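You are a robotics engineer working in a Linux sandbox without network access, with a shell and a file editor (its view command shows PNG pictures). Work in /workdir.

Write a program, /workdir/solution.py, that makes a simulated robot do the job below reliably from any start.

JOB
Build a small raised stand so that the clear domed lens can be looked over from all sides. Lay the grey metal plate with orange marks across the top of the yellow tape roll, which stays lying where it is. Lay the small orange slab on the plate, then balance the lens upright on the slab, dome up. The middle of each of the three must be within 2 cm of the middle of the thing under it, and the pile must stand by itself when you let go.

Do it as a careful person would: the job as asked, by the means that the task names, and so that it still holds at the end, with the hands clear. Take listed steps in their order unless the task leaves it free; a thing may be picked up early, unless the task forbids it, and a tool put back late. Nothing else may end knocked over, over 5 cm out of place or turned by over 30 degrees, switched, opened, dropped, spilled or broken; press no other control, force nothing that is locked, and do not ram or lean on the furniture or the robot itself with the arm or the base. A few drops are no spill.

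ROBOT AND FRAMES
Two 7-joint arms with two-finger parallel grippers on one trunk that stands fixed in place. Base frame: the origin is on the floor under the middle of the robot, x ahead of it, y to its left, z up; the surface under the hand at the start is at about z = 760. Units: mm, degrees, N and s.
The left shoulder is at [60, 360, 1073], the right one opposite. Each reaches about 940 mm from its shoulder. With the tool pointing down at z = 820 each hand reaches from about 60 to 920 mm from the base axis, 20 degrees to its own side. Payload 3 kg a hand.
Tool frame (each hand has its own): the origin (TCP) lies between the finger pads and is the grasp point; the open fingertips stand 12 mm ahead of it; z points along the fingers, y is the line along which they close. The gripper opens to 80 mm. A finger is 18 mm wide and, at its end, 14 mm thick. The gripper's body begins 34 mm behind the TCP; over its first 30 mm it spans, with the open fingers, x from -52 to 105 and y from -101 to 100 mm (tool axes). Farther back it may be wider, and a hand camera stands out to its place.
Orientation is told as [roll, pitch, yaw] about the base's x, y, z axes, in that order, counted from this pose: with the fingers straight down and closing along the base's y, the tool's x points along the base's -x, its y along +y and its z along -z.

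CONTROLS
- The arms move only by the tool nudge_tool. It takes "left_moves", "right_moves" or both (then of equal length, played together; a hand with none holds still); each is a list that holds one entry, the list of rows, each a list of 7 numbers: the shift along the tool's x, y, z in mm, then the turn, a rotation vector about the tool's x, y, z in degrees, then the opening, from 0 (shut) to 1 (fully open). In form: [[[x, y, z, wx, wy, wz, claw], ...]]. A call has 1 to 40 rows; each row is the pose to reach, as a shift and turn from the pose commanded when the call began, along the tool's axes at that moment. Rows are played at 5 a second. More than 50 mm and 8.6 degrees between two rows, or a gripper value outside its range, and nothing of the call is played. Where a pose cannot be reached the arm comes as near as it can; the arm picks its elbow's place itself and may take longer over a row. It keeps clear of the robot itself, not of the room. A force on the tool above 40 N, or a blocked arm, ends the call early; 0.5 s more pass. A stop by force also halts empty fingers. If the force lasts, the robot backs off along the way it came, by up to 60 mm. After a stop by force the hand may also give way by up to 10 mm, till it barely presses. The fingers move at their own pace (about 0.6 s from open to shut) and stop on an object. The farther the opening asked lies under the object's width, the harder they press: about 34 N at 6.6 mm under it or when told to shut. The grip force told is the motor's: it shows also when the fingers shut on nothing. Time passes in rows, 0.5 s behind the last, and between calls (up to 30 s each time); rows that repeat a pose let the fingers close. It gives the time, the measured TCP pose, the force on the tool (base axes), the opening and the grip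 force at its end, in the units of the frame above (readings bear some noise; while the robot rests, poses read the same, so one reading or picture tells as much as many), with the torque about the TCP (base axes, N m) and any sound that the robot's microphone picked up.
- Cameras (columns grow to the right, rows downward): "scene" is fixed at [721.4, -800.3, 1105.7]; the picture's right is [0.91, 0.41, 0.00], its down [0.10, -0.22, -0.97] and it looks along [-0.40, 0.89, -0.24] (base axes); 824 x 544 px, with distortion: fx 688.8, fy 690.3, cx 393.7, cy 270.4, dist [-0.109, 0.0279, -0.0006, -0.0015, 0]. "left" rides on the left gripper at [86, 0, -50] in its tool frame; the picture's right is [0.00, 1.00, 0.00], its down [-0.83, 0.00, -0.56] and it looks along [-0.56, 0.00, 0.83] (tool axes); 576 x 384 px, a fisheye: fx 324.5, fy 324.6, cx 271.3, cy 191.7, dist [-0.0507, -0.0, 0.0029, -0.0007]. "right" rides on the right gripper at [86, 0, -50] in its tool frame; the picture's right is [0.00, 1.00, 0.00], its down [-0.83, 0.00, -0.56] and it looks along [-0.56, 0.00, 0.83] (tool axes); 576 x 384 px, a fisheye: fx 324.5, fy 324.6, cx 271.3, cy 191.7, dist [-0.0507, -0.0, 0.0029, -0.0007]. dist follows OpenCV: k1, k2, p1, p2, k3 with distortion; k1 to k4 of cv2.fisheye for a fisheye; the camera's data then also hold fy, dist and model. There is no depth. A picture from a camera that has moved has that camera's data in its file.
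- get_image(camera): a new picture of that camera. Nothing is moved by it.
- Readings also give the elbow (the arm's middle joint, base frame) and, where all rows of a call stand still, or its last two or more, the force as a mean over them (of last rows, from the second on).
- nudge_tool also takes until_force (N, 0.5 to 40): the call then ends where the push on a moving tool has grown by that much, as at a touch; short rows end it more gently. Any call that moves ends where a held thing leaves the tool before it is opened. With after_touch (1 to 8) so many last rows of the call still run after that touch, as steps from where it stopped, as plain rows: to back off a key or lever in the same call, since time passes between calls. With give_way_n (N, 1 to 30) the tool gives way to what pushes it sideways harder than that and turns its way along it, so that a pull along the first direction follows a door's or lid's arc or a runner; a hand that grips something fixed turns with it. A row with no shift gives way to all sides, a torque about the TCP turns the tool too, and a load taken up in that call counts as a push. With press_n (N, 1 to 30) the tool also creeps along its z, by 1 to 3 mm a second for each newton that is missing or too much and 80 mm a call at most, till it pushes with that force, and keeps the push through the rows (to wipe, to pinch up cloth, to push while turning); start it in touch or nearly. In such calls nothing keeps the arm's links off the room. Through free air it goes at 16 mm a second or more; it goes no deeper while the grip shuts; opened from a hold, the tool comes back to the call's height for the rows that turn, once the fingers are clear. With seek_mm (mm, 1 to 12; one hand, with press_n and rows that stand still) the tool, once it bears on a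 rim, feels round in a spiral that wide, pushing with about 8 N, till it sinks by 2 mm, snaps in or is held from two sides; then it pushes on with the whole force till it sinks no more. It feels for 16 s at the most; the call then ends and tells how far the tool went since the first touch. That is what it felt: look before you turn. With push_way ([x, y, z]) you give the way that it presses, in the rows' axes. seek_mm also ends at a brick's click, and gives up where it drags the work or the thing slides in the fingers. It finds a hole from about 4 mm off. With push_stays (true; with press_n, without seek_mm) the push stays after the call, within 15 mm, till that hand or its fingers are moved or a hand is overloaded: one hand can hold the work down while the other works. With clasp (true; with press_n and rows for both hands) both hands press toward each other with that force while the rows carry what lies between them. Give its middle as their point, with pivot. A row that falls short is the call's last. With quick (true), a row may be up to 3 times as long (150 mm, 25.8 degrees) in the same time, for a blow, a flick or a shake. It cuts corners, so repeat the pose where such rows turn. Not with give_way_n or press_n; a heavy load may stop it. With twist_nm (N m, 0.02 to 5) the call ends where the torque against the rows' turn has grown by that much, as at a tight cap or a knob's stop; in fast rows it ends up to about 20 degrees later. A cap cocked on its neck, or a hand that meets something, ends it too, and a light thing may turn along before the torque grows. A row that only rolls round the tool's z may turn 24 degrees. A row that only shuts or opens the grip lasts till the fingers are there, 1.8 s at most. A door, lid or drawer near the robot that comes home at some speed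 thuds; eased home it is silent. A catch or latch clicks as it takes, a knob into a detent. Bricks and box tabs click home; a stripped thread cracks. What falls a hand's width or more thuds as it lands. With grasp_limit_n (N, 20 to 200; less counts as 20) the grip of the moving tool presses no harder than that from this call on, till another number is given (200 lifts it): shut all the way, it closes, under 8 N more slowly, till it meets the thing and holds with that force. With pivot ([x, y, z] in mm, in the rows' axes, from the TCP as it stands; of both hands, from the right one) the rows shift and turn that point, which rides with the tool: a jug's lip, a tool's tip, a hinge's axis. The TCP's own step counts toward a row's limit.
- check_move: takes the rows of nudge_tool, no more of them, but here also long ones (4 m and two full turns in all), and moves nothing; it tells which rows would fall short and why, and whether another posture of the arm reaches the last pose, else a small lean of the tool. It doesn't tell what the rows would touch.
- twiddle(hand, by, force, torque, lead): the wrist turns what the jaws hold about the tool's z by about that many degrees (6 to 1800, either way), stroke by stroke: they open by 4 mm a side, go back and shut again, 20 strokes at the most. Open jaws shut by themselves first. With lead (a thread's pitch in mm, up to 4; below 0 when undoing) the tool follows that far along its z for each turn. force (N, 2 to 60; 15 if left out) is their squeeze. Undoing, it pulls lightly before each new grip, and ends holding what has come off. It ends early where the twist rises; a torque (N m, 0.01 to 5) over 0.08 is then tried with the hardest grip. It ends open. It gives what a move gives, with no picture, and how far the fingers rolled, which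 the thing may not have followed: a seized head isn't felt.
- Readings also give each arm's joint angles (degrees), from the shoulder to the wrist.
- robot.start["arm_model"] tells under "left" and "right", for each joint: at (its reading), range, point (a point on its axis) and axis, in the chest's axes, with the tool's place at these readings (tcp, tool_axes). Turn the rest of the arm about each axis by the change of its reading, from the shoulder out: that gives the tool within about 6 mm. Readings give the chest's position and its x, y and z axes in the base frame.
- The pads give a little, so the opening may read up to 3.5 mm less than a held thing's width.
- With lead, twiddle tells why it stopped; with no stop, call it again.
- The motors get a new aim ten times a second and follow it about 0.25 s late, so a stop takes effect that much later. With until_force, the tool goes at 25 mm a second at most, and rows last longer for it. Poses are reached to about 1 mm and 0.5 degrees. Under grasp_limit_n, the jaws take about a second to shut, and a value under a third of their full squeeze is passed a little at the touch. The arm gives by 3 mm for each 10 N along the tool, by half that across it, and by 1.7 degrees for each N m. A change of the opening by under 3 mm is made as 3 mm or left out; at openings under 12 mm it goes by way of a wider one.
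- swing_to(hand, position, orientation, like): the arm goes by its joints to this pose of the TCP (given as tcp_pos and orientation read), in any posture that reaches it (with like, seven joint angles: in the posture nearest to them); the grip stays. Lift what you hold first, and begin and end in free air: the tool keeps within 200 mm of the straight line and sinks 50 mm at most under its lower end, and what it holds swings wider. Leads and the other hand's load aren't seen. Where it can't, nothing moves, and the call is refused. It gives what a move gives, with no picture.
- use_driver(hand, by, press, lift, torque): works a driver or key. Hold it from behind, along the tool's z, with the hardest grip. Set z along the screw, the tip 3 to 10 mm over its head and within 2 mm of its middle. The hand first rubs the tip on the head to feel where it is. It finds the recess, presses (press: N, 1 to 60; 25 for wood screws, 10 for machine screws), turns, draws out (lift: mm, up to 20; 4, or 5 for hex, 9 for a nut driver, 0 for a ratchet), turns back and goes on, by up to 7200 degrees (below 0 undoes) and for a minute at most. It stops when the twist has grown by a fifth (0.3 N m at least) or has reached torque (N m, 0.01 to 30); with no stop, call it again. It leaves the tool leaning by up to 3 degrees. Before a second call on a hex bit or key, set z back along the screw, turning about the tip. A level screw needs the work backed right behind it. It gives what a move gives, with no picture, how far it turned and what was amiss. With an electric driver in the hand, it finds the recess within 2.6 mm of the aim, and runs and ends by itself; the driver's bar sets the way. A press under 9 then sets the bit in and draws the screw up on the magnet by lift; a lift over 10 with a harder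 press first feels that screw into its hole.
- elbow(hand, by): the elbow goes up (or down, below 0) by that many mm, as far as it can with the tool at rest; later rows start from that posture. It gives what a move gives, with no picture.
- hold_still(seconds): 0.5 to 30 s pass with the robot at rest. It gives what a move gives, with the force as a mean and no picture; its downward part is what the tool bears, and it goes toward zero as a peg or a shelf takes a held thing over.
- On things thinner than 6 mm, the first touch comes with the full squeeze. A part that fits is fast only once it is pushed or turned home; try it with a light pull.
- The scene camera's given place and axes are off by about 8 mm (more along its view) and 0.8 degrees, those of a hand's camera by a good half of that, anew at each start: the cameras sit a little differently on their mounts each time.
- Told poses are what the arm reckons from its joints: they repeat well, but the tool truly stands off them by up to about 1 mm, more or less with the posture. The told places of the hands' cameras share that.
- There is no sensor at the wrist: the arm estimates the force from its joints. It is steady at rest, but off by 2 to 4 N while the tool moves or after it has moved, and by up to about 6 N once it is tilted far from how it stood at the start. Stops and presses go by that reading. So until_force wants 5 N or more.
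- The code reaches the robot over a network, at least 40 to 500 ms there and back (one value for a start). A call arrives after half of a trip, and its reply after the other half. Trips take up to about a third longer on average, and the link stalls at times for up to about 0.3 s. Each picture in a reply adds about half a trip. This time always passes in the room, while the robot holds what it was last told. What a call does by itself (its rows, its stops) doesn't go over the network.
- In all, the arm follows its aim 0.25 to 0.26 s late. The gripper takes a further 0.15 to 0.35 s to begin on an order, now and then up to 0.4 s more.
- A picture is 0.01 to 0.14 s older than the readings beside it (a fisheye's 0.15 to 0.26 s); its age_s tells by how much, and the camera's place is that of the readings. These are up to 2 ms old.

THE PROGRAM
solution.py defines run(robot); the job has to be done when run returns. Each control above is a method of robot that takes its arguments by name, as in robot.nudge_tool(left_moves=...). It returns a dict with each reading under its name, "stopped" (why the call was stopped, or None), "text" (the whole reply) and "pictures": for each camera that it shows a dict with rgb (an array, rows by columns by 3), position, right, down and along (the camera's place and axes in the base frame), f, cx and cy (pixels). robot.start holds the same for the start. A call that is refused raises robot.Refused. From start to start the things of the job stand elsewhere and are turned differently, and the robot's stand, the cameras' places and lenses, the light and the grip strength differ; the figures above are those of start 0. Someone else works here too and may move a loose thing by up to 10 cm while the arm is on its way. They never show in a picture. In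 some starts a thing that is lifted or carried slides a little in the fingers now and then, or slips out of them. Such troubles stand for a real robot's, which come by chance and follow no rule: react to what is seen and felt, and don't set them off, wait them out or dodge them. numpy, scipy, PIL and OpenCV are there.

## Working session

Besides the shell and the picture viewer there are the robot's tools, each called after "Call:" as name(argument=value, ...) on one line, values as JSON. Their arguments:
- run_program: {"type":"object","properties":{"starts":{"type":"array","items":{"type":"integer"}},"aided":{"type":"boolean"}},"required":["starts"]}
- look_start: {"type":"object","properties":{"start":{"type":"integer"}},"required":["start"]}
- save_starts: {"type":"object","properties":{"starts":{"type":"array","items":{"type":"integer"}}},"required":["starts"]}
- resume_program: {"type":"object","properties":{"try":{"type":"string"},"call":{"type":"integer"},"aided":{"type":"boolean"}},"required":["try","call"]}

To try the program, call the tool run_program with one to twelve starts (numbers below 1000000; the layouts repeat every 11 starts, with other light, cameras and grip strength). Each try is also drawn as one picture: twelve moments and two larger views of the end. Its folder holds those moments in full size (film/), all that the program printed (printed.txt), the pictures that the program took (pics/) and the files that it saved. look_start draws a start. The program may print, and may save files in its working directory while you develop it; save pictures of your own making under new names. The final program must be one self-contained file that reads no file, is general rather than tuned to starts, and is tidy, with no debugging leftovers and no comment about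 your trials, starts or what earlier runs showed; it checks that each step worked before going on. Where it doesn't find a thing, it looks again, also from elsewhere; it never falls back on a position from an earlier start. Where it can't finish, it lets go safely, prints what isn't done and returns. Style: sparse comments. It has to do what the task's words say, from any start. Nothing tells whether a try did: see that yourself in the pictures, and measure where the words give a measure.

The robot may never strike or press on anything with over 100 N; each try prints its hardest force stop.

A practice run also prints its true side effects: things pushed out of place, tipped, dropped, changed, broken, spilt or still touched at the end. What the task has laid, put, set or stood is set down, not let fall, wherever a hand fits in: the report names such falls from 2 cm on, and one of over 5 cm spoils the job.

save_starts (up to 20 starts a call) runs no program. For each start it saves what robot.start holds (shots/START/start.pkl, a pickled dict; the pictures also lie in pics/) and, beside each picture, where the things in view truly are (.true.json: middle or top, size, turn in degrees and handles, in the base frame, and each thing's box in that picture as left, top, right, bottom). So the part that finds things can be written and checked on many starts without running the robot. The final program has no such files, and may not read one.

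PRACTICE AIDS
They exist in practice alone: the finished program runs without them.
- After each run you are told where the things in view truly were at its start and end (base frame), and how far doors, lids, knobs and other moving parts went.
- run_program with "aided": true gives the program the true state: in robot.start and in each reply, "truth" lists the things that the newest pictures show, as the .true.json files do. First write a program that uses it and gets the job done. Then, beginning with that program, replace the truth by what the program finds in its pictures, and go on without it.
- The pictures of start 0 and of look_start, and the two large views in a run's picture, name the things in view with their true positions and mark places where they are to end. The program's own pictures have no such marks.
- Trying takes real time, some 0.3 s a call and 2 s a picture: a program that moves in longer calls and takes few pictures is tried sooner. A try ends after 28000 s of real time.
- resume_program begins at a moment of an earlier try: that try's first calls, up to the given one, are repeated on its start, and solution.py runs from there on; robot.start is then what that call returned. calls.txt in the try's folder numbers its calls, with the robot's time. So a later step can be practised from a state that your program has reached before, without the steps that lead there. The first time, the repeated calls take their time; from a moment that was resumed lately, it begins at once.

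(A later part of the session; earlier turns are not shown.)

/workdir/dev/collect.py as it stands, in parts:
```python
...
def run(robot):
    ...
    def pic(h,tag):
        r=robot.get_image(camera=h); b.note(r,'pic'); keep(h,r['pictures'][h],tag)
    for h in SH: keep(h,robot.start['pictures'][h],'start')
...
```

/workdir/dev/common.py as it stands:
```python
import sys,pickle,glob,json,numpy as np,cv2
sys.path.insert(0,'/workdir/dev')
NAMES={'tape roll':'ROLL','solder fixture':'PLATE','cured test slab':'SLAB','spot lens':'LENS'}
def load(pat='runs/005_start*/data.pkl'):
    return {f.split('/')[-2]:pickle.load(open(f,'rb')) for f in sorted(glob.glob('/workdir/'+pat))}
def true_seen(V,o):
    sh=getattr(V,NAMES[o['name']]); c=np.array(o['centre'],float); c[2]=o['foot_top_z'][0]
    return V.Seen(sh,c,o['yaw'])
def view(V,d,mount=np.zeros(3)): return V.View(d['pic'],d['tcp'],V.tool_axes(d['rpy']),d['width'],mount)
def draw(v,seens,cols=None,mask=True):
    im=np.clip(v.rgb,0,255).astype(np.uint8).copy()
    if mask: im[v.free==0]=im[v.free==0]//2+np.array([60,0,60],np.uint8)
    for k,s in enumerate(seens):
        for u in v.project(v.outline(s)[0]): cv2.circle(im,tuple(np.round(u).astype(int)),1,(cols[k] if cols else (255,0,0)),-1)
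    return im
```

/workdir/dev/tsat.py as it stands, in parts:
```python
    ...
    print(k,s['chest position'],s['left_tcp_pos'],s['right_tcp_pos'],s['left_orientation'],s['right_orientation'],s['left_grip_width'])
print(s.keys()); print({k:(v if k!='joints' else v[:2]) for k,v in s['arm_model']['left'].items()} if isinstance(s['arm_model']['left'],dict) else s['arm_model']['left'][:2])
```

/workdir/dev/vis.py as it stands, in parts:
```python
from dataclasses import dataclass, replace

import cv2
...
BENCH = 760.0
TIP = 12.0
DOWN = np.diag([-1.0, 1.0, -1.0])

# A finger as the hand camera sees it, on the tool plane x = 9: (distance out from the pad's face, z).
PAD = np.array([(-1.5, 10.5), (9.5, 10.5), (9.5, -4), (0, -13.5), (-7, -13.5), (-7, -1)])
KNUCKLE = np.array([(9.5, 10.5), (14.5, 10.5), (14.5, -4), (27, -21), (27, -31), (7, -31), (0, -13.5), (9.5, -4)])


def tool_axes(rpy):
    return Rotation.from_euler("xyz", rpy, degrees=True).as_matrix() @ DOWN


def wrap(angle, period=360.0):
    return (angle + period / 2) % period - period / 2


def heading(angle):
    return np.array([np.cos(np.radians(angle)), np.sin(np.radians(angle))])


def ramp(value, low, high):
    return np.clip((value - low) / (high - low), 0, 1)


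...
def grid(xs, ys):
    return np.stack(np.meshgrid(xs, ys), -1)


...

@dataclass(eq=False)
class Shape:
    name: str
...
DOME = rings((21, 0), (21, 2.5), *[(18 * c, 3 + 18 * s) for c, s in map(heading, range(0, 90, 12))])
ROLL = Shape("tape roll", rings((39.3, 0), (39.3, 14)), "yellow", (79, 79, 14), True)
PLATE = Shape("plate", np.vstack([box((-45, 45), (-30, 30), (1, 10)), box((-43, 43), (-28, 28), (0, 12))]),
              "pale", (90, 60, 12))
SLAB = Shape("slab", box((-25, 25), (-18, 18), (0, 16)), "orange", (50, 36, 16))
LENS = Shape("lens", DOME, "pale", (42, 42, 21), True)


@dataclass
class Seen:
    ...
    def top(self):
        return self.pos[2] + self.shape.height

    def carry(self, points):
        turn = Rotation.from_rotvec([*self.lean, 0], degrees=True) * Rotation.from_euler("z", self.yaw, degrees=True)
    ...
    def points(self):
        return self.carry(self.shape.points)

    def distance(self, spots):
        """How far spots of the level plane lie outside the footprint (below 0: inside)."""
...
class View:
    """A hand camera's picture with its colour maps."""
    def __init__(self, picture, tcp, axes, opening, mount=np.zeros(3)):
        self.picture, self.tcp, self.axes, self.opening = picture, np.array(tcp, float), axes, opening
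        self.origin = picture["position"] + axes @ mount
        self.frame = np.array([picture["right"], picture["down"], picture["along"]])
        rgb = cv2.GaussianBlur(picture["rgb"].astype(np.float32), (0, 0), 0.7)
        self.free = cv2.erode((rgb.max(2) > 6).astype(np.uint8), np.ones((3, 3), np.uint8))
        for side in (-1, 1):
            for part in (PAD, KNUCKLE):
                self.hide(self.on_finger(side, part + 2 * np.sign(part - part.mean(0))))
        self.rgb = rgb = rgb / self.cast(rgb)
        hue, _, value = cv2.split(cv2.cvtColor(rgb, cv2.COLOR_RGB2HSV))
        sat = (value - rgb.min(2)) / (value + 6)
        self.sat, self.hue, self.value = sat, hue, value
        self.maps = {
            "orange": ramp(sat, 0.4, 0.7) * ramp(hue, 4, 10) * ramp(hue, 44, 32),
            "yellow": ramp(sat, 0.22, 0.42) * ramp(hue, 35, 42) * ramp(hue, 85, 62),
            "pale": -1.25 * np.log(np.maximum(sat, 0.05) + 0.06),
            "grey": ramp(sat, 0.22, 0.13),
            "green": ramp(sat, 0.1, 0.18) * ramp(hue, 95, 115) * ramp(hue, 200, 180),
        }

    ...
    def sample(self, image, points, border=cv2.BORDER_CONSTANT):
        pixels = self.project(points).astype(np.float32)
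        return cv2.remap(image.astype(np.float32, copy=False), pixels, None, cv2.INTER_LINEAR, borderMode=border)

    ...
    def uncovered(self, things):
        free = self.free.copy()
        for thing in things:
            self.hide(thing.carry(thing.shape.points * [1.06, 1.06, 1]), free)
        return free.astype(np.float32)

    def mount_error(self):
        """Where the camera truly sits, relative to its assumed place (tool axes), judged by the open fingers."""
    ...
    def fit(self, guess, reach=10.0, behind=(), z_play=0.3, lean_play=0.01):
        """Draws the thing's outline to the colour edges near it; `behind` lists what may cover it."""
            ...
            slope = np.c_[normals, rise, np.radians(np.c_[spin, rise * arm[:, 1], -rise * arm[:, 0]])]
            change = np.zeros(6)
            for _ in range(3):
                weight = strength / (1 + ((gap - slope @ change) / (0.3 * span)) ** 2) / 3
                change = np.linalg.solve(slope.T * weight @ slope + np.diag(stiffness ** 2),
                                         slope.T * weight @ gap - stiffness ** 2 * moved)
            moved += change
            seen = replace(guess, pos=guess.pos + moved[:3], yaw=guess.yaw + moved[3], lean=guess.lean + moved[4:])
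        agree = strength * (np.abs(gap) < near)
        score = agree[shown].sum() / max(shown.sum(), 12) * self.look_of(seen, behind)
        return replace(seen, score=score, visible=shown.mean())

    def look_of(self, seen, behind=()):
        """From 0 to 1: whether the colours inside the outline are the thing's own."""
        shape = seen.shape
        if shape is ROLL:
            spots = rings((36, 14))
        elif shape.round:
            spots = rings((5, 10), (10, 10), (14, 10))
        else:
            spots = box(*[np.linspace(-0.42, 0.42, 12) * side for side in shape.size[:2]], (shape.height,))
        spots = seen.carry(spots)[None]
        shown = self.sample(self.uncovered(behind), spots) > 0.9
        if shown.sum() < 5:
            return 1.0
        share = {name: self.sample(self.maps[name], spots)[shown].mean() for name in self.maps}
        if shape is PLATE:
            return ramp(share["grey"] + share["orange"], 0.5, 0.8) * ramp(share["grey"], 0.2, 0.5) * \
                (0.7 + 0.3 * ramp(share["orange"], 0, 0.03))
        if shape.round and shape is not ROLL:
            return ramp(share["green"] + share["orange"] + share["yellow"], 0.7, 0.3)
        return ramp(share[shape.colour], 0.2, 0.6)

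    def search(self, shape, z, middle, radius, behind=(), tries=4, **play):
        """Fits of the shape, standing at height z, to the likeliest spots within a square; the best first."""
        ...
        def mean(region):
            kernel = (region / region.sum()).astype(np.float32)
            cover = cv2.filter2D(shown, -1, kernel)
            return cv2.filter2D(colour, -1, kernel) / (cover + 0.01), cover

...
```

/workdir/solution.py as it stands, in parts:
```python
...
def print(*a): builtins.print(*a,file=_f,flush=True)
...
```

```bash
cd /workdir && python - <<'EOF'
import re
s=open('dev/vis.py').read()
s=s.replace('''from dataclasses import dataclass, replace
''','''"""Stacks plate, slab and lens on the tape roll, guided by the hand cameras and by touch."""
from dataclasses import dataclass, replace
from itertools import product
''')
s=s.replace('''LENS = Shape("lens", DOME, "pale", (42, 42, 21), True)
''','''LENS = Shape("lens", DOME, "pale", (42, 42, 21), True)
PILE = [ROLL, PLATE, SLAB, LENS]
''')
s=s.replace('''        return self.pos[2] + self.shape.height

''','''        return self.points()[:, 2].max()

    @property
    def flat(self):
        return np.hypot(*self.lean) < 4

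''')
s=s.replace('''        agree = strength * (np.abs(gap) < near)
''','''        if seen.shape is LENS and seen.pos[2] > BENCH + 20:
            # Glass shows no edge against the grey plate.
            shown &= (self.sample(self.maps["grey"], probes[:, None, n + 8])[:, 0] < 0.5)
        agree = strength * (np.abs(gap) < near)
''')
s=s.replace('''            return ramp(share["green"] + share["orange"] + share["yellow"], 0.7, 0.3)''','''            return ramp(share["green"] + share["vivid"], 0.7, 0.3)''')
s=s.replace('''            "grey": ramp(sat, 0.22, 0.13),
''','''            "grey": ramp(sat, 0.22, 0.13),
            "vivid": ramp(sat, 0.52, 0.68),
''')
s=s.replace("        self.sat, self.hue, self.value = sat, hue, value\n","        self.value = value\n")
open('dev/vis.py','w').write(s)
EOF
cat > dev/main.py <<'EOF'


class Setback(Exception):
    """A step did not work out; the job goes on from a fresh look."""


class Arm:
    def __init__(self, robot, side):
        self.robot, self.side, self.state = robot, side, robot.start
        self.shoulder = np.array(robot.start["arm_model"][side]["point"][0][:2])
        self.sign = np.sign(self.shoulder[1])
        self.mount, self.mounts = np.zeros(3), []
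        self.opening, self.shut = 80.0, False

    @property
    def pose(self):
        return np.r_[self.state[f"{self.side}_tcp_pos"], self.state[f"{self.side}_orientation"]]

    @property
    def width(self):
        return self.state[f"{self.side}_grip_width"]

    def stretch(self, spots):
        return np.linalg.norm(spots - self.shoulder, axis=-1)

    def easy_yaw(self, spot, yaw=None):
        """The yaw that suits the wrist at this spot, or the half turn of a given yaw that is nearest to it."""
        x, y = spot - self.shoulder
        easy = 0.8 * np.degrees(np.arctan2(y, x)) - 10
        return easy if yaw is None else easy + wrap(yaw - easy, 180)

    def play(self, rows, **options):
        claw = 0.0 if self.shut else self.opening / 80
        moves = [[[float(value) for value in (*row, claw)] for row in rows]]
        try:
            self.state = self.robot.nudge_tool(**{f"{self.side}_moves": moves}, **options)
        except self.robot.Refused as refusal:
            raise Setback(f"a move was refused ({refusal})")
        return self.state["stopped"]

    def follow(self, goals, step=45, **options):
        """Goes through poses (x, y, z, roll, pitch, yaw); returns what stopped it, if anything did."""
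        poses = [self.pose]
        for goal in goals:
            change = goal - poses[-1]
            count = int(max(np.linalg.norm(change[:3]) / step, np.abs(change[3:]).sum() / 8)) + 1
            poses += list(np.linspace(poses[-1], goal, count + 1)[1:])
        for first in range(1, len(poses), 20):
            part, here, back = poses[first:first + 20], self.pose[:3], tool_axes(self.pose[3:]).T
            rows = [[*back @ (pose[:3] - here), *Rotation.from_matrix(back @ tool_axes(pose[3:])).as_rotvec(True)]
                    for pose in part]
            if self.play(rows, **options):
                return self.state["stopped"]
            if np.linalg.norm(self.pose[:3] - part[-1][:3]) > 6:
                return "the arm fell short"

    def move(self, xy=None, z=None, yaw=None, pitch=0.0, **options):
        now = self.pose
        goal = np.r_[now[:2] if xy is None else xy, now[2] if z is None else z, 0, pitch, now[5] if yaw is None else yaw]
        return self.follow([goal], **options)

    def feel_down(self, z, step=2.0):
        return self.move(z=z, step=step, until_force=5)

    def grip(self, shut):
        self.shut = shut
        self.play(np.zeros((3, 6)), grasp_limit_n=GRIP_FORCE)

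    def rise(self, z):
        if self.pose[2] < z - 5:
            self.follow([np.r_[self.pose[:2], z, self.pose[3:]]], step=30)

    def park(self):
        self.rise(1000)
        self.move((350, 500 * self.sign), 1080, 0)

    def view(self, picture):
        return View(picture, self.pose[:3], tool_axes(self.pose[3:]), self.width, self.mount)

    def picture(self):
        return self.robot.get_image(camera=self.side)["pictures"][self.side]

    def look(self):
        return self.view(self.picture())

    def calibrate(self, picture):
        """Refines the camera's place on its mount from a picture of the open fingers."""
        for _ in range(2):
            error, match = self.view(picture).mount_error()
            self.mount = self.mount + error
        if match > 0.45 and np.linalg.norm(self.mount) < 20:
            self.mounts.append(self.mount)
        self.mount = np.median(self.mounts, axis=0) if self.mounts else np.zeros(3)


@dataclass
class Grasp:
    """How the hand takes a thing, in the thing's own terms."""
    turn: float
    width: float
    gap: float
    slide: float
    height: float

    def spot(self, seen):
        return seen.xy + self.slide * heading(seen.yaw + self.turn)

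    def fingers(self, seen):
        along, across = heading(seen.yaw + self.turn), heading(seen.yaw + self.turn + 90)
        out = self.width / 2 + self.gap + np.linspace(-2, 16, 10)
        return self.spot(seen) + grid(np.linspace(-10, 10, 11), np.r_[-out, out]) @ [along, across]


class Job:
    def __init__(self, robot):
        self.robot = robot
        self.arms = sorted((Arm(robot, side) for side in ("left", "right")), key=lambda arm: arm.sign * arm.pose[1])
        self.arm = self.arms[0]
        self.bare = np.zeros(CELLS.shape[:2], np.float32)
        self.known, self.leads, self.pile = {}, {shape: [] for shape in PILE}, []

    def use(self, arm):
        if arm is not self.arm:
            self.arm.park()
            self.arm = arm
        return arm

    def arm_for(self, *spots):
        def stretch(arm):
            return arm.stretch(np.array(spots)).max()

        return self.arm if stretch(self.arm) < REACH - 60 else min(self.arms, key=stretch)

    def others(self, shape):
        return [seen for other, seen in self.known.items() if other is not shape]

    def chart(self, view):
        """Notes where the picture shows bare bench."""
        steep = np.linalg.norm(CELLS - view.origin[:2], axis=2) < 1.8 * (view.origin[2] - BENCH)
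        green = view.sample(view.maps["green"] * view.free, np.dstack([CELLS, np.full(steep.shape, BENCH)]))
        self.bare = np.maximum(self.bare, green * steep)

    def room(self, load):
        """For each cell, how far the bench is free around it, with the load taken away."""
        free = (self.bare > 0.5) | (self.known[load].distance(CELLS) < 15)
        free = cv2.morphologyEx(free.astype(np.uint8), cv2.MORPH_CLOSE, np.ones((3, 3), np.uint8))
        room = CELL * cv2.distanceTransform(free, cv2.DIST_L2, 3)
        return np.min([room, *[other.distance(CELLS) for other in self.others(load)]], axis=0)

    def free_spot(self, load, near, arms):
        cost = np.linalg.norm(CELLS - near, axis=2) + 20 * np.maximum(0, 90 - self.room(load))
        cost += sum(20 * np.maximum(0, arm.stretch(CELLS) - REACH + 60) for arm in arms)
        return CELLS[np.unravel_index(np.argmin(cost), cost.shape)]

    def route(self, load, start, goal):
        """Spots along a straight or once bent way that keeps the load over bare bench."""
        room, radius = self.room(load), np.hypot(*load.size[:2]) / 2

        def room_at(spots):
            column, row = np.clip(np.round((spots - CELLS[0, 0]) / CELL), 0, np.array(room.shape[::-1]) - 1).T
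            return room[row.astype(int), column.astype(int)]

        def way(corner, step):
            return np.vstack([np.linspace(a, b, int(np.linalg.norm(b - a) / step) + 2)[1:]
                              for a, b in ((start, corner), (corner, goal))])

        def cost(corner):
            spots = way(corner, 5)
            steps = np.linalg.norm(np.diff(spots, axis=0, prepend=[start]), axis=1)
            return steps @ (1 + 3 * ramp(room_at(spots), radius + 10, 0))

        middle = (start + goal) / 2
        corners = (middle + grid(*[np.arange(-200, 201, 25)] * 2)).reshape(-1, 2)
        corners = corners[(room_at(corners) > radius) & (self.arm.stretch(corners) < REACH)]
        return way(min([middle, *corners], key=cost), 24)

    def scan(self, arm, xy, z, pitch):
        """Looks the bench over from high up."""
        self.use(arm).rise(VIEW)
        arm.opening = 80
        arm.move(xy, z, 0, pitch)
        picture = arm.picture()
        arm.calibrate(picture)
        view = arm.view(picture)
        self.chart(view)
        for shape in PILE:
            found = view.search(shape, BENCH, view.origin[:2] + [60, 0], 450, tries=7 if shape is LENS else 3)
            self.leads[shape] += [seen for seen in found if seen.score > 0.45 and seen.visible > 0.4]

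    def ranked(self, shape):
        """The sightings from high up, those that several pictures agree on first."""
        leads = self.leads[shape]
        return sorted(leads, key=lambda lead: -lead.score - sum(
            other.score ** 4 for other in leads if np.linalg.norm(other.xy - lead.xy) < 15))

    def survey(self):
        for arm in self.arms:
            arm.calibrate(self.robot.start["pictures"][arm.side])
            for x, y, z, pitch in LOOKOUTS[:2]:
                self.scan(arm, (x, y * arm.sign), z, pitch)
        self.known = {shape: self.ranked(shape)[0] for shape in PILE if self.leads[shape]}

    def likely_spots(self, shape):
        """Where it was last seen, where else it seemed to be, and then what new looks from elsewhere turn up."""
        last = self.known[shape].xy if shape in self.known else None
        if last is not None:
            yield last
        yield from [lead.xy for lead in self.ranked(shape) if lead.score > SURE][:4]
        lookouts = [(arm, np.array([x, y * arm.sign]), z, pitch) for x, y, z, pitch in LOOKOUTS for arm in self.arms]
        if last is not None:
            lookouts.sort(key=lambda lookout: np.linalg.norm(lookout[1] - last))
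        for lookout in lookouts:
            self.leads[shape] = []
            self.scan(*lookout)
            yield from [lead.xy for lead in self.ranked(shape)][:3]

    def identify(self, view, shape, middle, above=()):
        """The thing's pose near a spot: on the bench, on the thing that it belongs on, or else leaning."""
        fits = view.search(shape, BENCH, middle, 130, above)
        under = self.known.get(PILE[PILE.index(shape) - 1]) if shape is not ROLL else None
        if under and np.linalg.norm(under.xy - middle) < 150:
            fits += view.search(shape, under.top, under.xy, 25 if shape is LENS else 50, above)
        if shape in self.known:
            fits.append(view.fit(self.known[shape], 10, above))
        fits = [seen for seen in fits if seen.visible > (0.15 if shape is ROLL else 0.25)]
        if not fits:
            return None
        best = max(fits, key=lambda seen: seen.score + 0.1 * seen.visible)
        if best.score < 0.8 and shape is not ROLL:
            loose = [view.fit(seen, 10, above, z_play=10, lean_play=15) for seen in fits if seen.score > 0.25]
            best = max([best, *[seen for seen in loose if seen.score > best.score + 0.15]], key=lambda s: s.score)
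        return best if best.score > SURE else None

    def observe(self, arm, spot):
        """Looks closely at a spot; returns the picture and the things in it, found from the top down."""
        self.use(arm).rise(VIEW)
        arm.opening = 80
        arm.move(spot, VIEW, arm.easy_yaw(spot))
        view, sight = arm.look(), {}
        self.chart(view)
        for shape in reversed(PILE):
            seen = self.identify(view, shape, spot, list(sight.values()))
            if seen:
                sight[shape] = seen
        self.known.update(sight)
        return view, sight

    def locate(self, shape, *goal):
        """Brings a hand over the thing, if possible one that also reaches the goal."""
        tried = []
        for spot in self.likely_spots(shape):
            if any(np.linalg.norm(spot - other) < 20 for other in tried):
                continue
            tried.append(spot)
            for _ in range(3):
                arm = self.arm_for(spot, *goal)
                if arm.stretch(np.array([spot, *goal])).max() > REACH:
                    arm = self.arm_for(spot)
                view, sight = self.observe(arm, spot)
                if shape not in sight:
                    break
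                if np.linalg.norm(sight[shape].xy - spot) < 25:
                    return view, sight
                spot = sight[shape].xy
        raise LookupError(f"the {shape.name} was not found")

    def inspect(self):
        """Notes the things that stand properly on one another, from the roll up."""
        sight = self.locate(ROLL)[1]
        self.pile = [sight[ROLL]]
        for shape, next_shape in zip(PILE[1:], PILE[2:] + [None]):
            if shape not in sight or not stands_on(sight[shape], self.pile[-1], 15 if next_shape in sight else 10):
                break
            self.pile.append(sight[shape])

    def plan_grasp(self, view, seen):
        """The grasp that leaves the fingers most room."""
        length, width, _ = seen.shape.size
        if seen.shape.round:
            sides = [(turn, width, [0]) for turn in range(0, 180, 15)]
        else:
            sides = [(0, width, np.linspace(-1, 1, 5) * (length / 2 - 17)), (90, length, [0])]
        grasps = [Grasp(turn, span, gap, slide, height) for turn, span, slides in sides
                  for gap, slide, height in product((10, 6, 4), slides, [0] if seen.shape is LENS else [3, 7])
                  if span + 2 * gap <= 80]
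        shown = view.uncovered([seen])
        clutter = (1 - view.maps["green"]) * shown
        obstacles = [(other, other.top) for other in self.others(seen.shape)]
        easy = self.arm.easy_yaw(seen.xy)

        def room(grasp):
            return min([other.distance(grasp.fingers(seen)).min() for other, top in obstacles
                        if top > seen.pos[2] + grasp.height + 1], default=99)

        def cost(grasp):
            feet = grasp.fingers(seen)
            covered = view.sample(clutter, np.dstack([feet, np.full(feet.shape[:2], BENCH)])).mean()
            awkward = abs(wrap(seen.yaw + grasp.turn - easy, 180)) / 60 if seen.shape.round else grasp.turn / 30
            return (10 * max(0, 5 - room(grasp)) + 10 * ramp(covered, 0.03, 0.3) * (seen.pos[2] < BENCH + 5)
                    + awkward + 0.3 * abs(grasp.slide) + grasp.height - 0.4 * grasp.gap)

        return min(grasps, key=cost)

    def pick(self, view, seen):
        """Grips the thing where it lies and returns it as gripped."""
        arm, grasp = self.arm, self.plan_grasp(view, seen)
        arm.opening = grasp.width + 2 * grasp.gap
        near = [other.top for other in self.others(seen.shape) if other.distance(seen.xy) < 80]
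        above = max(seen.top, BENCH + 21, *near) + TIP + 15
        for _ in range(4):
            if arm.move(grasp.spot(seen), above, arm.easy_yaw(seen.xy, seen.yaw + grasp.turn), step=30):
                raise Setback(f"the hand did not get over the {seen.shape.name}")
            play = {} if seen.flat else dict(z_play=3, lean_play=5)
            before, seen = seen, arm.look().fit(seen, 10, **play)
            if seen.score < SURE - 0.1:
                raise Setback(f"the {seen.shape.name} is no longer under the hand")
            if np.linalg.norm(seen.xy - before.xy) < 3:
                break
        self.known[seen.shape] = seen
        z = seen.pos[2] + grasp.height + TIP
        arm.move(grasp.spot(seen), above - 3, arm.easy_yaw(seen.xy, seen.yaw + grasp.turn))
        if seen.shape is LENS:
            # Only the thin flange gives a hold, so the fingertips go down till they touch.
            arm.feel_down(z + 6, step=5) or arm.feel_down(z - 3, step=1.5)
        else:
            arm.feel_down(z, step=4)
        if arm.pose[2] > z + 5:
            raise Setback(f"the fingers met something beside the {seen.shape.name}")
        arm.grip(True)
        if not -12 < arm.width - grasp.width < 4:
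            raise Setback(f"the grip on the {seen.shape.name} failed")
        along = heading(arm.pose[5])
        return replace(seen, pos=np.r_[arm.pose[:2] + along * (along @ (seen.xy - arm.pose[:2])), seen.pos[2]])

    def carry(self, held, goal, turn=0.0):
        """Takes the held thing to just above the goal, as low as what lies on the way allows."""
        arm, start, shape = self.arm, self.arm.pose, held.shape
        turn = arm.easy_yaw(goal, start[5] + turn) - start[5]
        spots = np.vstack([held.xy, self.route(shape, held.xy, goal)])
        heights = np.full(len(spots), BENCH + 38)
        for other in self.others(shape):
            heights = np.maximum(heights, (other.top + 12) * (other.distance(spots) < shape.size[0] / 2 + 45))
        turns = np.linspace(0, turn, len(spots))
        offsets = Rotation.from_euler("z", turns[:, None], degrees=True).apply(start[:3] - held.pos)
        poses = np.c_[np.c_[spots, heights] + offsets, np.zeros((len(spots), 2)), start[5] + turns]
        stopped = arm.follow(poses[:1], step=15) or arm.follow(poses[1:], step=32)
        self.known[shape] = replace(held, pos=np.r_[arm.pose[:2], BENCH], lean=(0.0, 0.0))
        if stopped or arm.width < EMPTY:
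            raise Setback(f"carrying the {shape.name} ended early: {stopped or 'the fingers are empty'}")
        return replace(held, pos=arm.pose[:3] - offsets[-1], yaw=held.yaw + turn)

    def let_go(self):
        """Sets down whatever the hand holds, right where it is, and withdraws upward."""
        arm = self.arm
        if arm.shut:
            if arm.width > EMPTY:
                arm.feel_down(BENCH + TIP - 3)
            arm.grip(False)
        arm.rise(VIEW)

    def set_aside(self, held, near, arms):
        spot = self.free_spot(held.shape, near, arms)
        self.carry(held, spot)
        self.let_go()

    def place(self, held, support):
        """Centres the held thing over its support by sight and sets it down by touch."""
        arm, origin = self.arm, held.xy
        for _ in range(3):
            # The slab goes in line with the plate; with the lens, the fingers stay beside the slab.
            turn = 0 if support.shape.round else support.yaw - (arm.pose[5] if held.shape.round else held.yaw)
            held = self.carry(held, support.xy, turn)
            view = arm.look()
            in_hand = view.fit(held, 8, z_play=3)
            if in_hand.score > 0.6:
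                held = replace(held, pos=np.r_[in_hand.xy, held.pos[2]])
            support = self.identify(view, support.shape, support.xy, [in_hand if in_hand.score > 0.6 else held])
            if support is None:
                break
            self.known[support.shape] = support
            if np.linalg.norm(support.xy - held.xy) < 12:
                arm.move(arm.pose[:2] + support.xy - held.xy)
                self.known[held.shape] = replace(held, pos=np.r_[support.xy, support.top])
                return self.let_go()
        self.set_aside(held, origin, [arm])
        raise Setback(f"the place for the {held.shape.name} has changed")

    def stack(self, shape, support):
        view, sight = self.locate(shape, support.xy)
        seen = sight[shape]
        if stands_on(seen, support, 10):
            return
        for cover in reversed(PILE[PILE.index(shape) + 1:]):
            if cover in sight and sight[cover].pos[2] > seen.pos[2] + 5 and seen.distance(sight[cover].xy) < 10:
                return self.set_aside(self.pick(view, sight[cover]), seen.xy, [self.arm])
        held = self.pick(view, seen)
        if self.arm.stretch(support.xy) > REACH + 15 and self.arm is not self.arm_for(support.xy):
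            self.set_aside(held, (seen.xy + support.xy) / 2, self.arms)
        elif not seen.flat:
            self.set_aside(held, seen.xy, [self.arm])
        else:
            self.place(held, support)

    def build(self):
        self.survey()
        for _ in range(ROUNDS):
            try:
                self.inspect()
                if len(self.pile) == len(PILE):
                    return
                self.stack(PILE[len(self.pile)], self.pile[-1])
            except Setback as setback:
                print(f"Looking again: {setback}.")
                self.let_go()
        self.inspect()


def stands_on(upper, lower, limit):
    return upper.flat and abs(upper.pos[2] - lower.top) < 5 and np.linalg.norm(upper.xy - lower.xy) < limit


def run(robot):
    job = Job(robot)
    try:
        job.build()
    except (Setback, LookupError) as trouble:
        print(f"Giving up: {trouble}.")
    job.let_go()
    job.arm.park()
    for lower, upper in zip(job.pile, job.pile[1:]):
        offset = np.linalg.norm(upper.xy - lower.xy)
        print(f"The {upper.shape.name} lies on the {lower.shape.name}, {offset:.0f} mm from its middle.")
    for lower, upper in list(zip(PILE, PILE[1:]))[max(len(job.pile) - 1, 0):]:
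        print(f"Not done: the {upper.name} is not in place on the {lower.name}.")
EOF
python - <<'EOF'
s=open('/workdir/dev/vis.py').read()
s=s.replace('''DOWN = np.diag([-1.0, 1.0, -1.0])
''','''DOWN = np.diag([-1.0, 1.0, -1.0])
VIEW = 890.0
REACH = 770.0
GRIP_FORCE = 30
EMPTY = 10.0
SURE = 0.7
ROUNDS = 30
LOOKOUTS = [(480, 220, 1090, 30), (650, 220, 1060, 20), (400, 40, 1020, 25), (620, 40, 1020, 10),
            (400, 420, 1020, 25), (620, 420, 1020, 10)]
''')
s=s.replace('''@dataclass(eq=False)
class Shape:''','''CELL = 5.0
CELLS = grid(np.arange(150, 950, CELL), np.arange(-700, 700, CELL))


@dataclass(eq=False)
class Shape:''')
open('/workdir/dev/vis.py','w').write(s)
EOF
cat > /workdir/dev/hook.py <<'EOF'


# ---- development harness ----
import pickle as _pk, functools as _ft, time as _tm
_LOG = []; _V = []; _out = open('log.txt', 'w'); _R = {}
def _fmt(a):
    if isinstance(a, Seen): return f"<{a.shape.name} {np.round(a.pos,1).tolist()} y{a.yaw:.0f} l{np.round(a.lean).tolist()} s{a.score:.2f} v{a.visible:.2f}>"
    if isinstance(a, Shape): return a.name
    if isinstance(a, Arm): return a.side
    if isinstance(a, View): return 'view'
    if isinstance(a, np.ndarray): return str(np.round(a, 1).tolist()) if a.size < 8 else f'arr{a.shape}'
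    if isinstance(a, (list, tuple)): return '[' + ', '.join(map(_fmt, a)) + ']'
    if isinstance(a, dict): return '{' + ', '.join(map(_fmt, a.values())) + '}'
    return str(a)
def _say(*a): print(*a, file=_out, flush=True)
def _trace(cls, name):
    f = getattr(cls, name)
    @_ft.wraps(f)
    def g(self, *a, **k):
        _say(f"> {name}", _fmt(a))
        r = f(self, *a, **k)
        if r is not None: _say(f"< {name}", _fmt(r))
        return r
    setattr(cls, name, g)
for _n in ('observe', 'plan_grasp', 'pick', 'carry', 'let_go', 'set_aside', 'place', 'scan', 'shove', 'tip_over', 'turn_over'):
    if hasattr(Job, _n): _trace(Job, _n)
_play = Arm.play
def _p(self, rows, **o):
    r = _play(self, rows, **o)
    _say(f"    t{self.state['t']:.1f} {self.side[0]} {_fmt(self.pose)} w{self.width} F{self.state[self.side+'_wrist_force']}", (r or '')[:60])
    return r
Arm.play = _p
def _pic(self):
    r = self.robot.get_image(camera=self.side); p = r['pictures'][self.side]
    tr = {o['name']: o for o in r.get('truth') or [] if o['name'] in ('tape roll', 'solder fixture', 'cured test slab', 'spot lens')}
    _V.append(dict(pic=p, hand=self.side, tcp=self.pose[:3], rpy=self.pose[3:], width=self.width, mount=self.mount.copy(), truth=tr,
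                   known={k.name: (s.shape.name, s.pos, s.yaw, s.lean) for k, s in _R['job'].known.items()}))
    _say(f"    pic {len(_V)-1}", '; '.join(f"{n.split()[-1]} {o['centre']} y{o['yaw']:.0f} t{o.get('tilt')}" for n, o in tr.items()))
    return p
Arm.picture = _pic
_init = Job.__init__
def _i(self, robot): _init(self, robot); _R['job'] = self
Job.__init__ = _i
_run = run
def run(robot):
    try: _run(robot)
    finally: _pk.dump(dict(views=_V, bare=_R['job'].bare), open('data.pkl', 'wb'))
EOF
cat > /workdir/dev/build.sh <<'EOF'
#!/bin/sh
cd /workdir; cat dev/vis.py dev/main.py > dev/prog.py
cat dev/prog.py "$@" > solution.py; python -c "import ast;ast.parse(open('solution.py').read())"; wc -l dev/prog.py
EOF
chmod +x /workdir/dev/build.sh; /workdir/dev/build.sh dev/hook.py
cat > /workdir/dev/tobs.py <<'EOF'
from common import *
import prog as V, time
M=pickle.load(open('dev/mounts.pkl','rb')); R=load()
for run,D in R.items():
    job=V.Job.__new__(V.Job); 
    for d in D:
        t=d['tag'].split(':')
        if t[0] in('done','view','lost'):
            v=view(V,d,M[run,d['hand']]); tr={true_seen(V,o).shape:true_seen(V,o) for o in d['truth'].values()}
            job.known={k:s for k,s in tr.items() if k is not getattr(V,NAMES[t[1]])}
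            sight={}; t0=time.time()
            for shape in reversed(V.PILE):
                s=job.identify(v,shape,np.array(d['tcp'][:2]),list(sight.values()))
                if s: sight[shape]=s
            out=[]
            for k,s in sight.items():
                e=s.pos-tr[k].pos; bad=np.abs(e).max()>4 or not s.flat
                if bad or t[0]=='done' and s.score<0.85: out.append(f"{'!!' if bad else ''}{k.name} {np.round(e).tolist()} {s.score:.2f}/{s.visible:.2f} {np.round(s.lean)}")
            miss=[k.name for k,s in tr.items() if k not in sight and np.linalg.norm(s.xy-d['tcp'][:2])<60]
            if out or miss: print(run[-2:],d['tag'][:11],' | '.join(out),'MISS' if miss else '',miss or '',f'{time.time()-t0:.1f}s')
EOF
cd /workdir && python dev/tobs.py
```

```text
737 dev/prog.py
22 view:solder !!lens [3.0, 6.0, -0.0] 0.98/1.00 [-0.  0.]   0.4s
22 view:spot l !!slab [4.0, -0.0, -0.0] 0.90/1.00 [ 0. -0.]   0.3s
22 done:spot l slab [1.0, -0.0, 0.0] 0.83/0.50 [0. 0.]   0.5s
23 done:spot l slab [-1.0, -0.0, -0.0] 0.84/0.53 [0. 0.]   0.5s
24 view:solder !!lens [3.0, 6.0, 0.0] 1.00/1.00 [ 0. -0.] | !!tape roll [2.0, 5.0, 0.0] 0.86/0.39 [ 0. -0.]   0.3s
25 done:spot l slab [0.0, -0.0, -0.0] 0.84/0.51 [0. 0.]   0.5s
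26 view:cured  !!tape roll [-7.0, 0.0, 0.0] 1.00/0.42 [-0. -0.]   0.3s
26 done:cured  !!slab [-4.0, 1.0, -0.0] 0.92/1.00 [0. 0.]   0.4s
26 view:spot l !!slab [-9.0, 1.0, -0.0] 0.89/0.38 [ 0. -0.]   0.2s
26 lost:spot l !!slab [-9.0, 1.0, -0.0] 0.90/0.42 [ 0. -0.]   0.3s
26 view:spot l !!slab [-10.0, 1.0, -0.0] 0.91/0.47 [ 0. -0.]   0.2s
26 done:spot l slab [-4.0, 0.0, -0.0] 0.84/0.54 [0. 0.]   0.5s
27 view:solder !!slab [-4.0, 3.0, -0.0] 0.97/1.00 [0. 0.]   0.4s
27 lost:spot l !!slab [-5.0, 1.0, -0.0] 0.90/0.57 [0. 0.] | !!tape roll [-7.0, 1.0, 0.0] 1.00/0.28 [-0. -0.]   0.2s
27 view:spot l !!slab [-6.0, 2.0, -0.0] 0.99/0.32 [-0.  0.] | !!tape roll [-6.0, 1.0, 0.0] 0.74/0.32 [-0. -0.]   0.2s
27 done:spot l lens [-1.0, 2.0, 0.0] 0.71/0.56 [ 0. -0.] | slab [-2.0, 1.0, -0.0] 0.77/0.53 [0. 0.]   0.6s
28 done:spot l slab [-1.0, -1.0, -0.0] 0.84/0.51 [0. 0.]   0.5s
29 view:cured  !!lens [-1.0, 9.0, 0.0] 0.99/1.00 [ 0. -0.]   0.3s
29 done:spot l slab [-1.0, 0.0, -0.0] 0.84/0.54 [0. 0.]   0.6s
30 view:spot l !!plate [5.0, -0.0, 0.0] 0.85/0.71 [ 1. -4.]   0.5s
30 done:spot l slab [2.0, -1.0, -0.0] 0.82/0.53 [0. 0.]   0.4s
31 done:solder lens [-2.0, 0.0, 0.0] 0.81/0.61 [0. 0.]   0.4s
31 view:cured  !!lens [-5.0, -3.0, 0.0] 1.00/1.00 [ 0. -0.] | !!tape roll [-6.0, -1.0, -0.0] 1.00/0.46 [-0. -0.]   0.3s
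31 done:cured  lens [-3.0, 0.0, 0.0] 0.82/0.60 [ 0. -0.]   0.5s
31 view:spot l !!tape roll [-4.0, -1.0, 0.0] 0.83/0.15 [ 0. -0.]   0.2s
32 view:solder !!tape roll [-4.0, -2.0, 0.0] 0.94/0.65 [ 0. -0.]   0.3s
32 lost:solder !!tape roll [-5.0, -3.0, 0.0] 0.93/0.62 [ 0. -0.]   0.3s
32 view:spot l !!tape roll [-4.0, -1.0, 0.0] 1.00/0.33 [-0. -0.]   0.2s
32 done:spot l slab [-2.0, -1.0, -0.0] 0.81/0.54 [0. 0.]   0.5s
```

```bash
cd /workdir && python - <<'EOF'
s=open('dev/main.py').read()
s=s.replace('''            if seen:
                sight[shape] = seen
        self.known.update(sight)
''','''            if seen:
                sight[shape], before = seen, self.known.get(shape)
                if before is None or np.linalg.norm(seen.xy - spot) < 60 or np.linalg.norm(seen.xy - before.xy) > 12:
                    self.known[shape] = seen
''')
open('dev/main.py','w').write(s)
EOF
dev/build.sh dev/hook.py
```

```text
738 dev/prog.py
```

Call:
run_program(starts=[33], aided=true)

```text
start 33: the program ran to its end; ended at 121 s after 76 calls; force stops 0; side effects: none; picture: runs/007_start33/film.png
truly, at the start (base frame, mm): solder fixture middle [300.0, -220.0, 766.0], turned 180.0 degrees; tape roll middle [694.0, 58.0, 767.0], turned 102.0 degrees; cured test slab middle [424.0, -130.0, 768.0], turned -102.0 degrees; spot lens middle [466.0, 68.0, 770.0], turned 22.0 degrees; neon offcut middle [661.0, 327.0, 763.0]; wiping cloth middle [594.0, -141.0, 763.0], its own corners [[591.0, -26.0, 761.0], [486.0, -186.0, 761.0], [604.0, -255.0, 761.0], [697.0, -107.0, 761.0]], 95% lying open; neon offcut middle [671.0, 406.0, 766.0]; wiping cloth middle [486.0, 389.0, 761.0], its own corners [[461.0, 520.0, 761.0], [363.0, 349.0, 761.0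], [508.0, 263.0, 761.0], [606.0, 434.0, 761.0]], 100% lying open; neon strip middle [524.0, 349.0, 769.0], turned -111.0 degrees; neon strip middle [502.0, 353.0, 769.0], turned -112.0 degrees; neon strip middle [487.0, 376.0, 769.0], turned -113.0 degrees; neon strip middle [521.0, 397.0, 784.0], turned -94.0 degrees; plunger can dish middle [936.0, -426.0, 942.0], slid to -0.0 (shut 0.0, open 14.0); neon strip middle [465.0, 381.0, 769.0], turned -115.0 degrees; neon strip middle [491.0, 400.0, 784.0], turned -97.0 degrees; neon strip middle [462.0, 403.0, 784.0], turned -99.0 degrees
truly, at the end (base frame, mm): solder fixture middle [693.0, 57.0, 780.0], turned -180.0 degrees; tape roll middle [695.0, 58.0, 767.0], turned 102.0 degrees; cured test slab middle [690.0, 57.0, 794.0], turned 0.0 degrees; spot lens middle [690.0, 57.0, 812.0], turned 67.0 degrees; neon strip middle [462.0, 403.0, 784.0], turned -99.0 degrees; neon strip middle [427.0, 409.0, 769.0], turned -117.0 degrees; neon strip middle [491.0, 400.0, 784.0], turned -97.0 degrees; neon strip middle [450.0, 404.0, 769.0], turned -116.0 degrees; neon strip middle [521.0, 397.0, 784.0], turned -94.0 degrees; neon strip middle [465.0, 381.0, 769.0], turned -115.0 degrees; neon strip middle [487.0, 376.0, 769.0], turned -113.0 degrees; wiping cloth middle [486.0, 389.0, 761.0], its own corners [[461.0, 520.0, 761.0], [363.0, 349.0, 761.0], [508.0, 263.0, 761.0], [606.0, 434.0, 761.0]], 100% lying open; neon strip middle [502.0, 353.0, 769.0], turned -112.0 degrees; neon strip middle [524.0, 349.0, 769.0], turned -111.0 degrees
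truly, parts that move: plunger can dish slides from 0 (shut) to 14 (open) mm: -0 at the start, -0 to -0 on the way, -0 at the end
Looking again: carrying the slab ended early: stopped in row 3 (left hand): the held thing left the tool; the commanded pose is now the measured one.
The plate lies on the tape roll, 3 mm from its middle.
The slab lies on the plate, 3 mm from its middle.
The lens lies on the slab, 0 mm from its middle.
```

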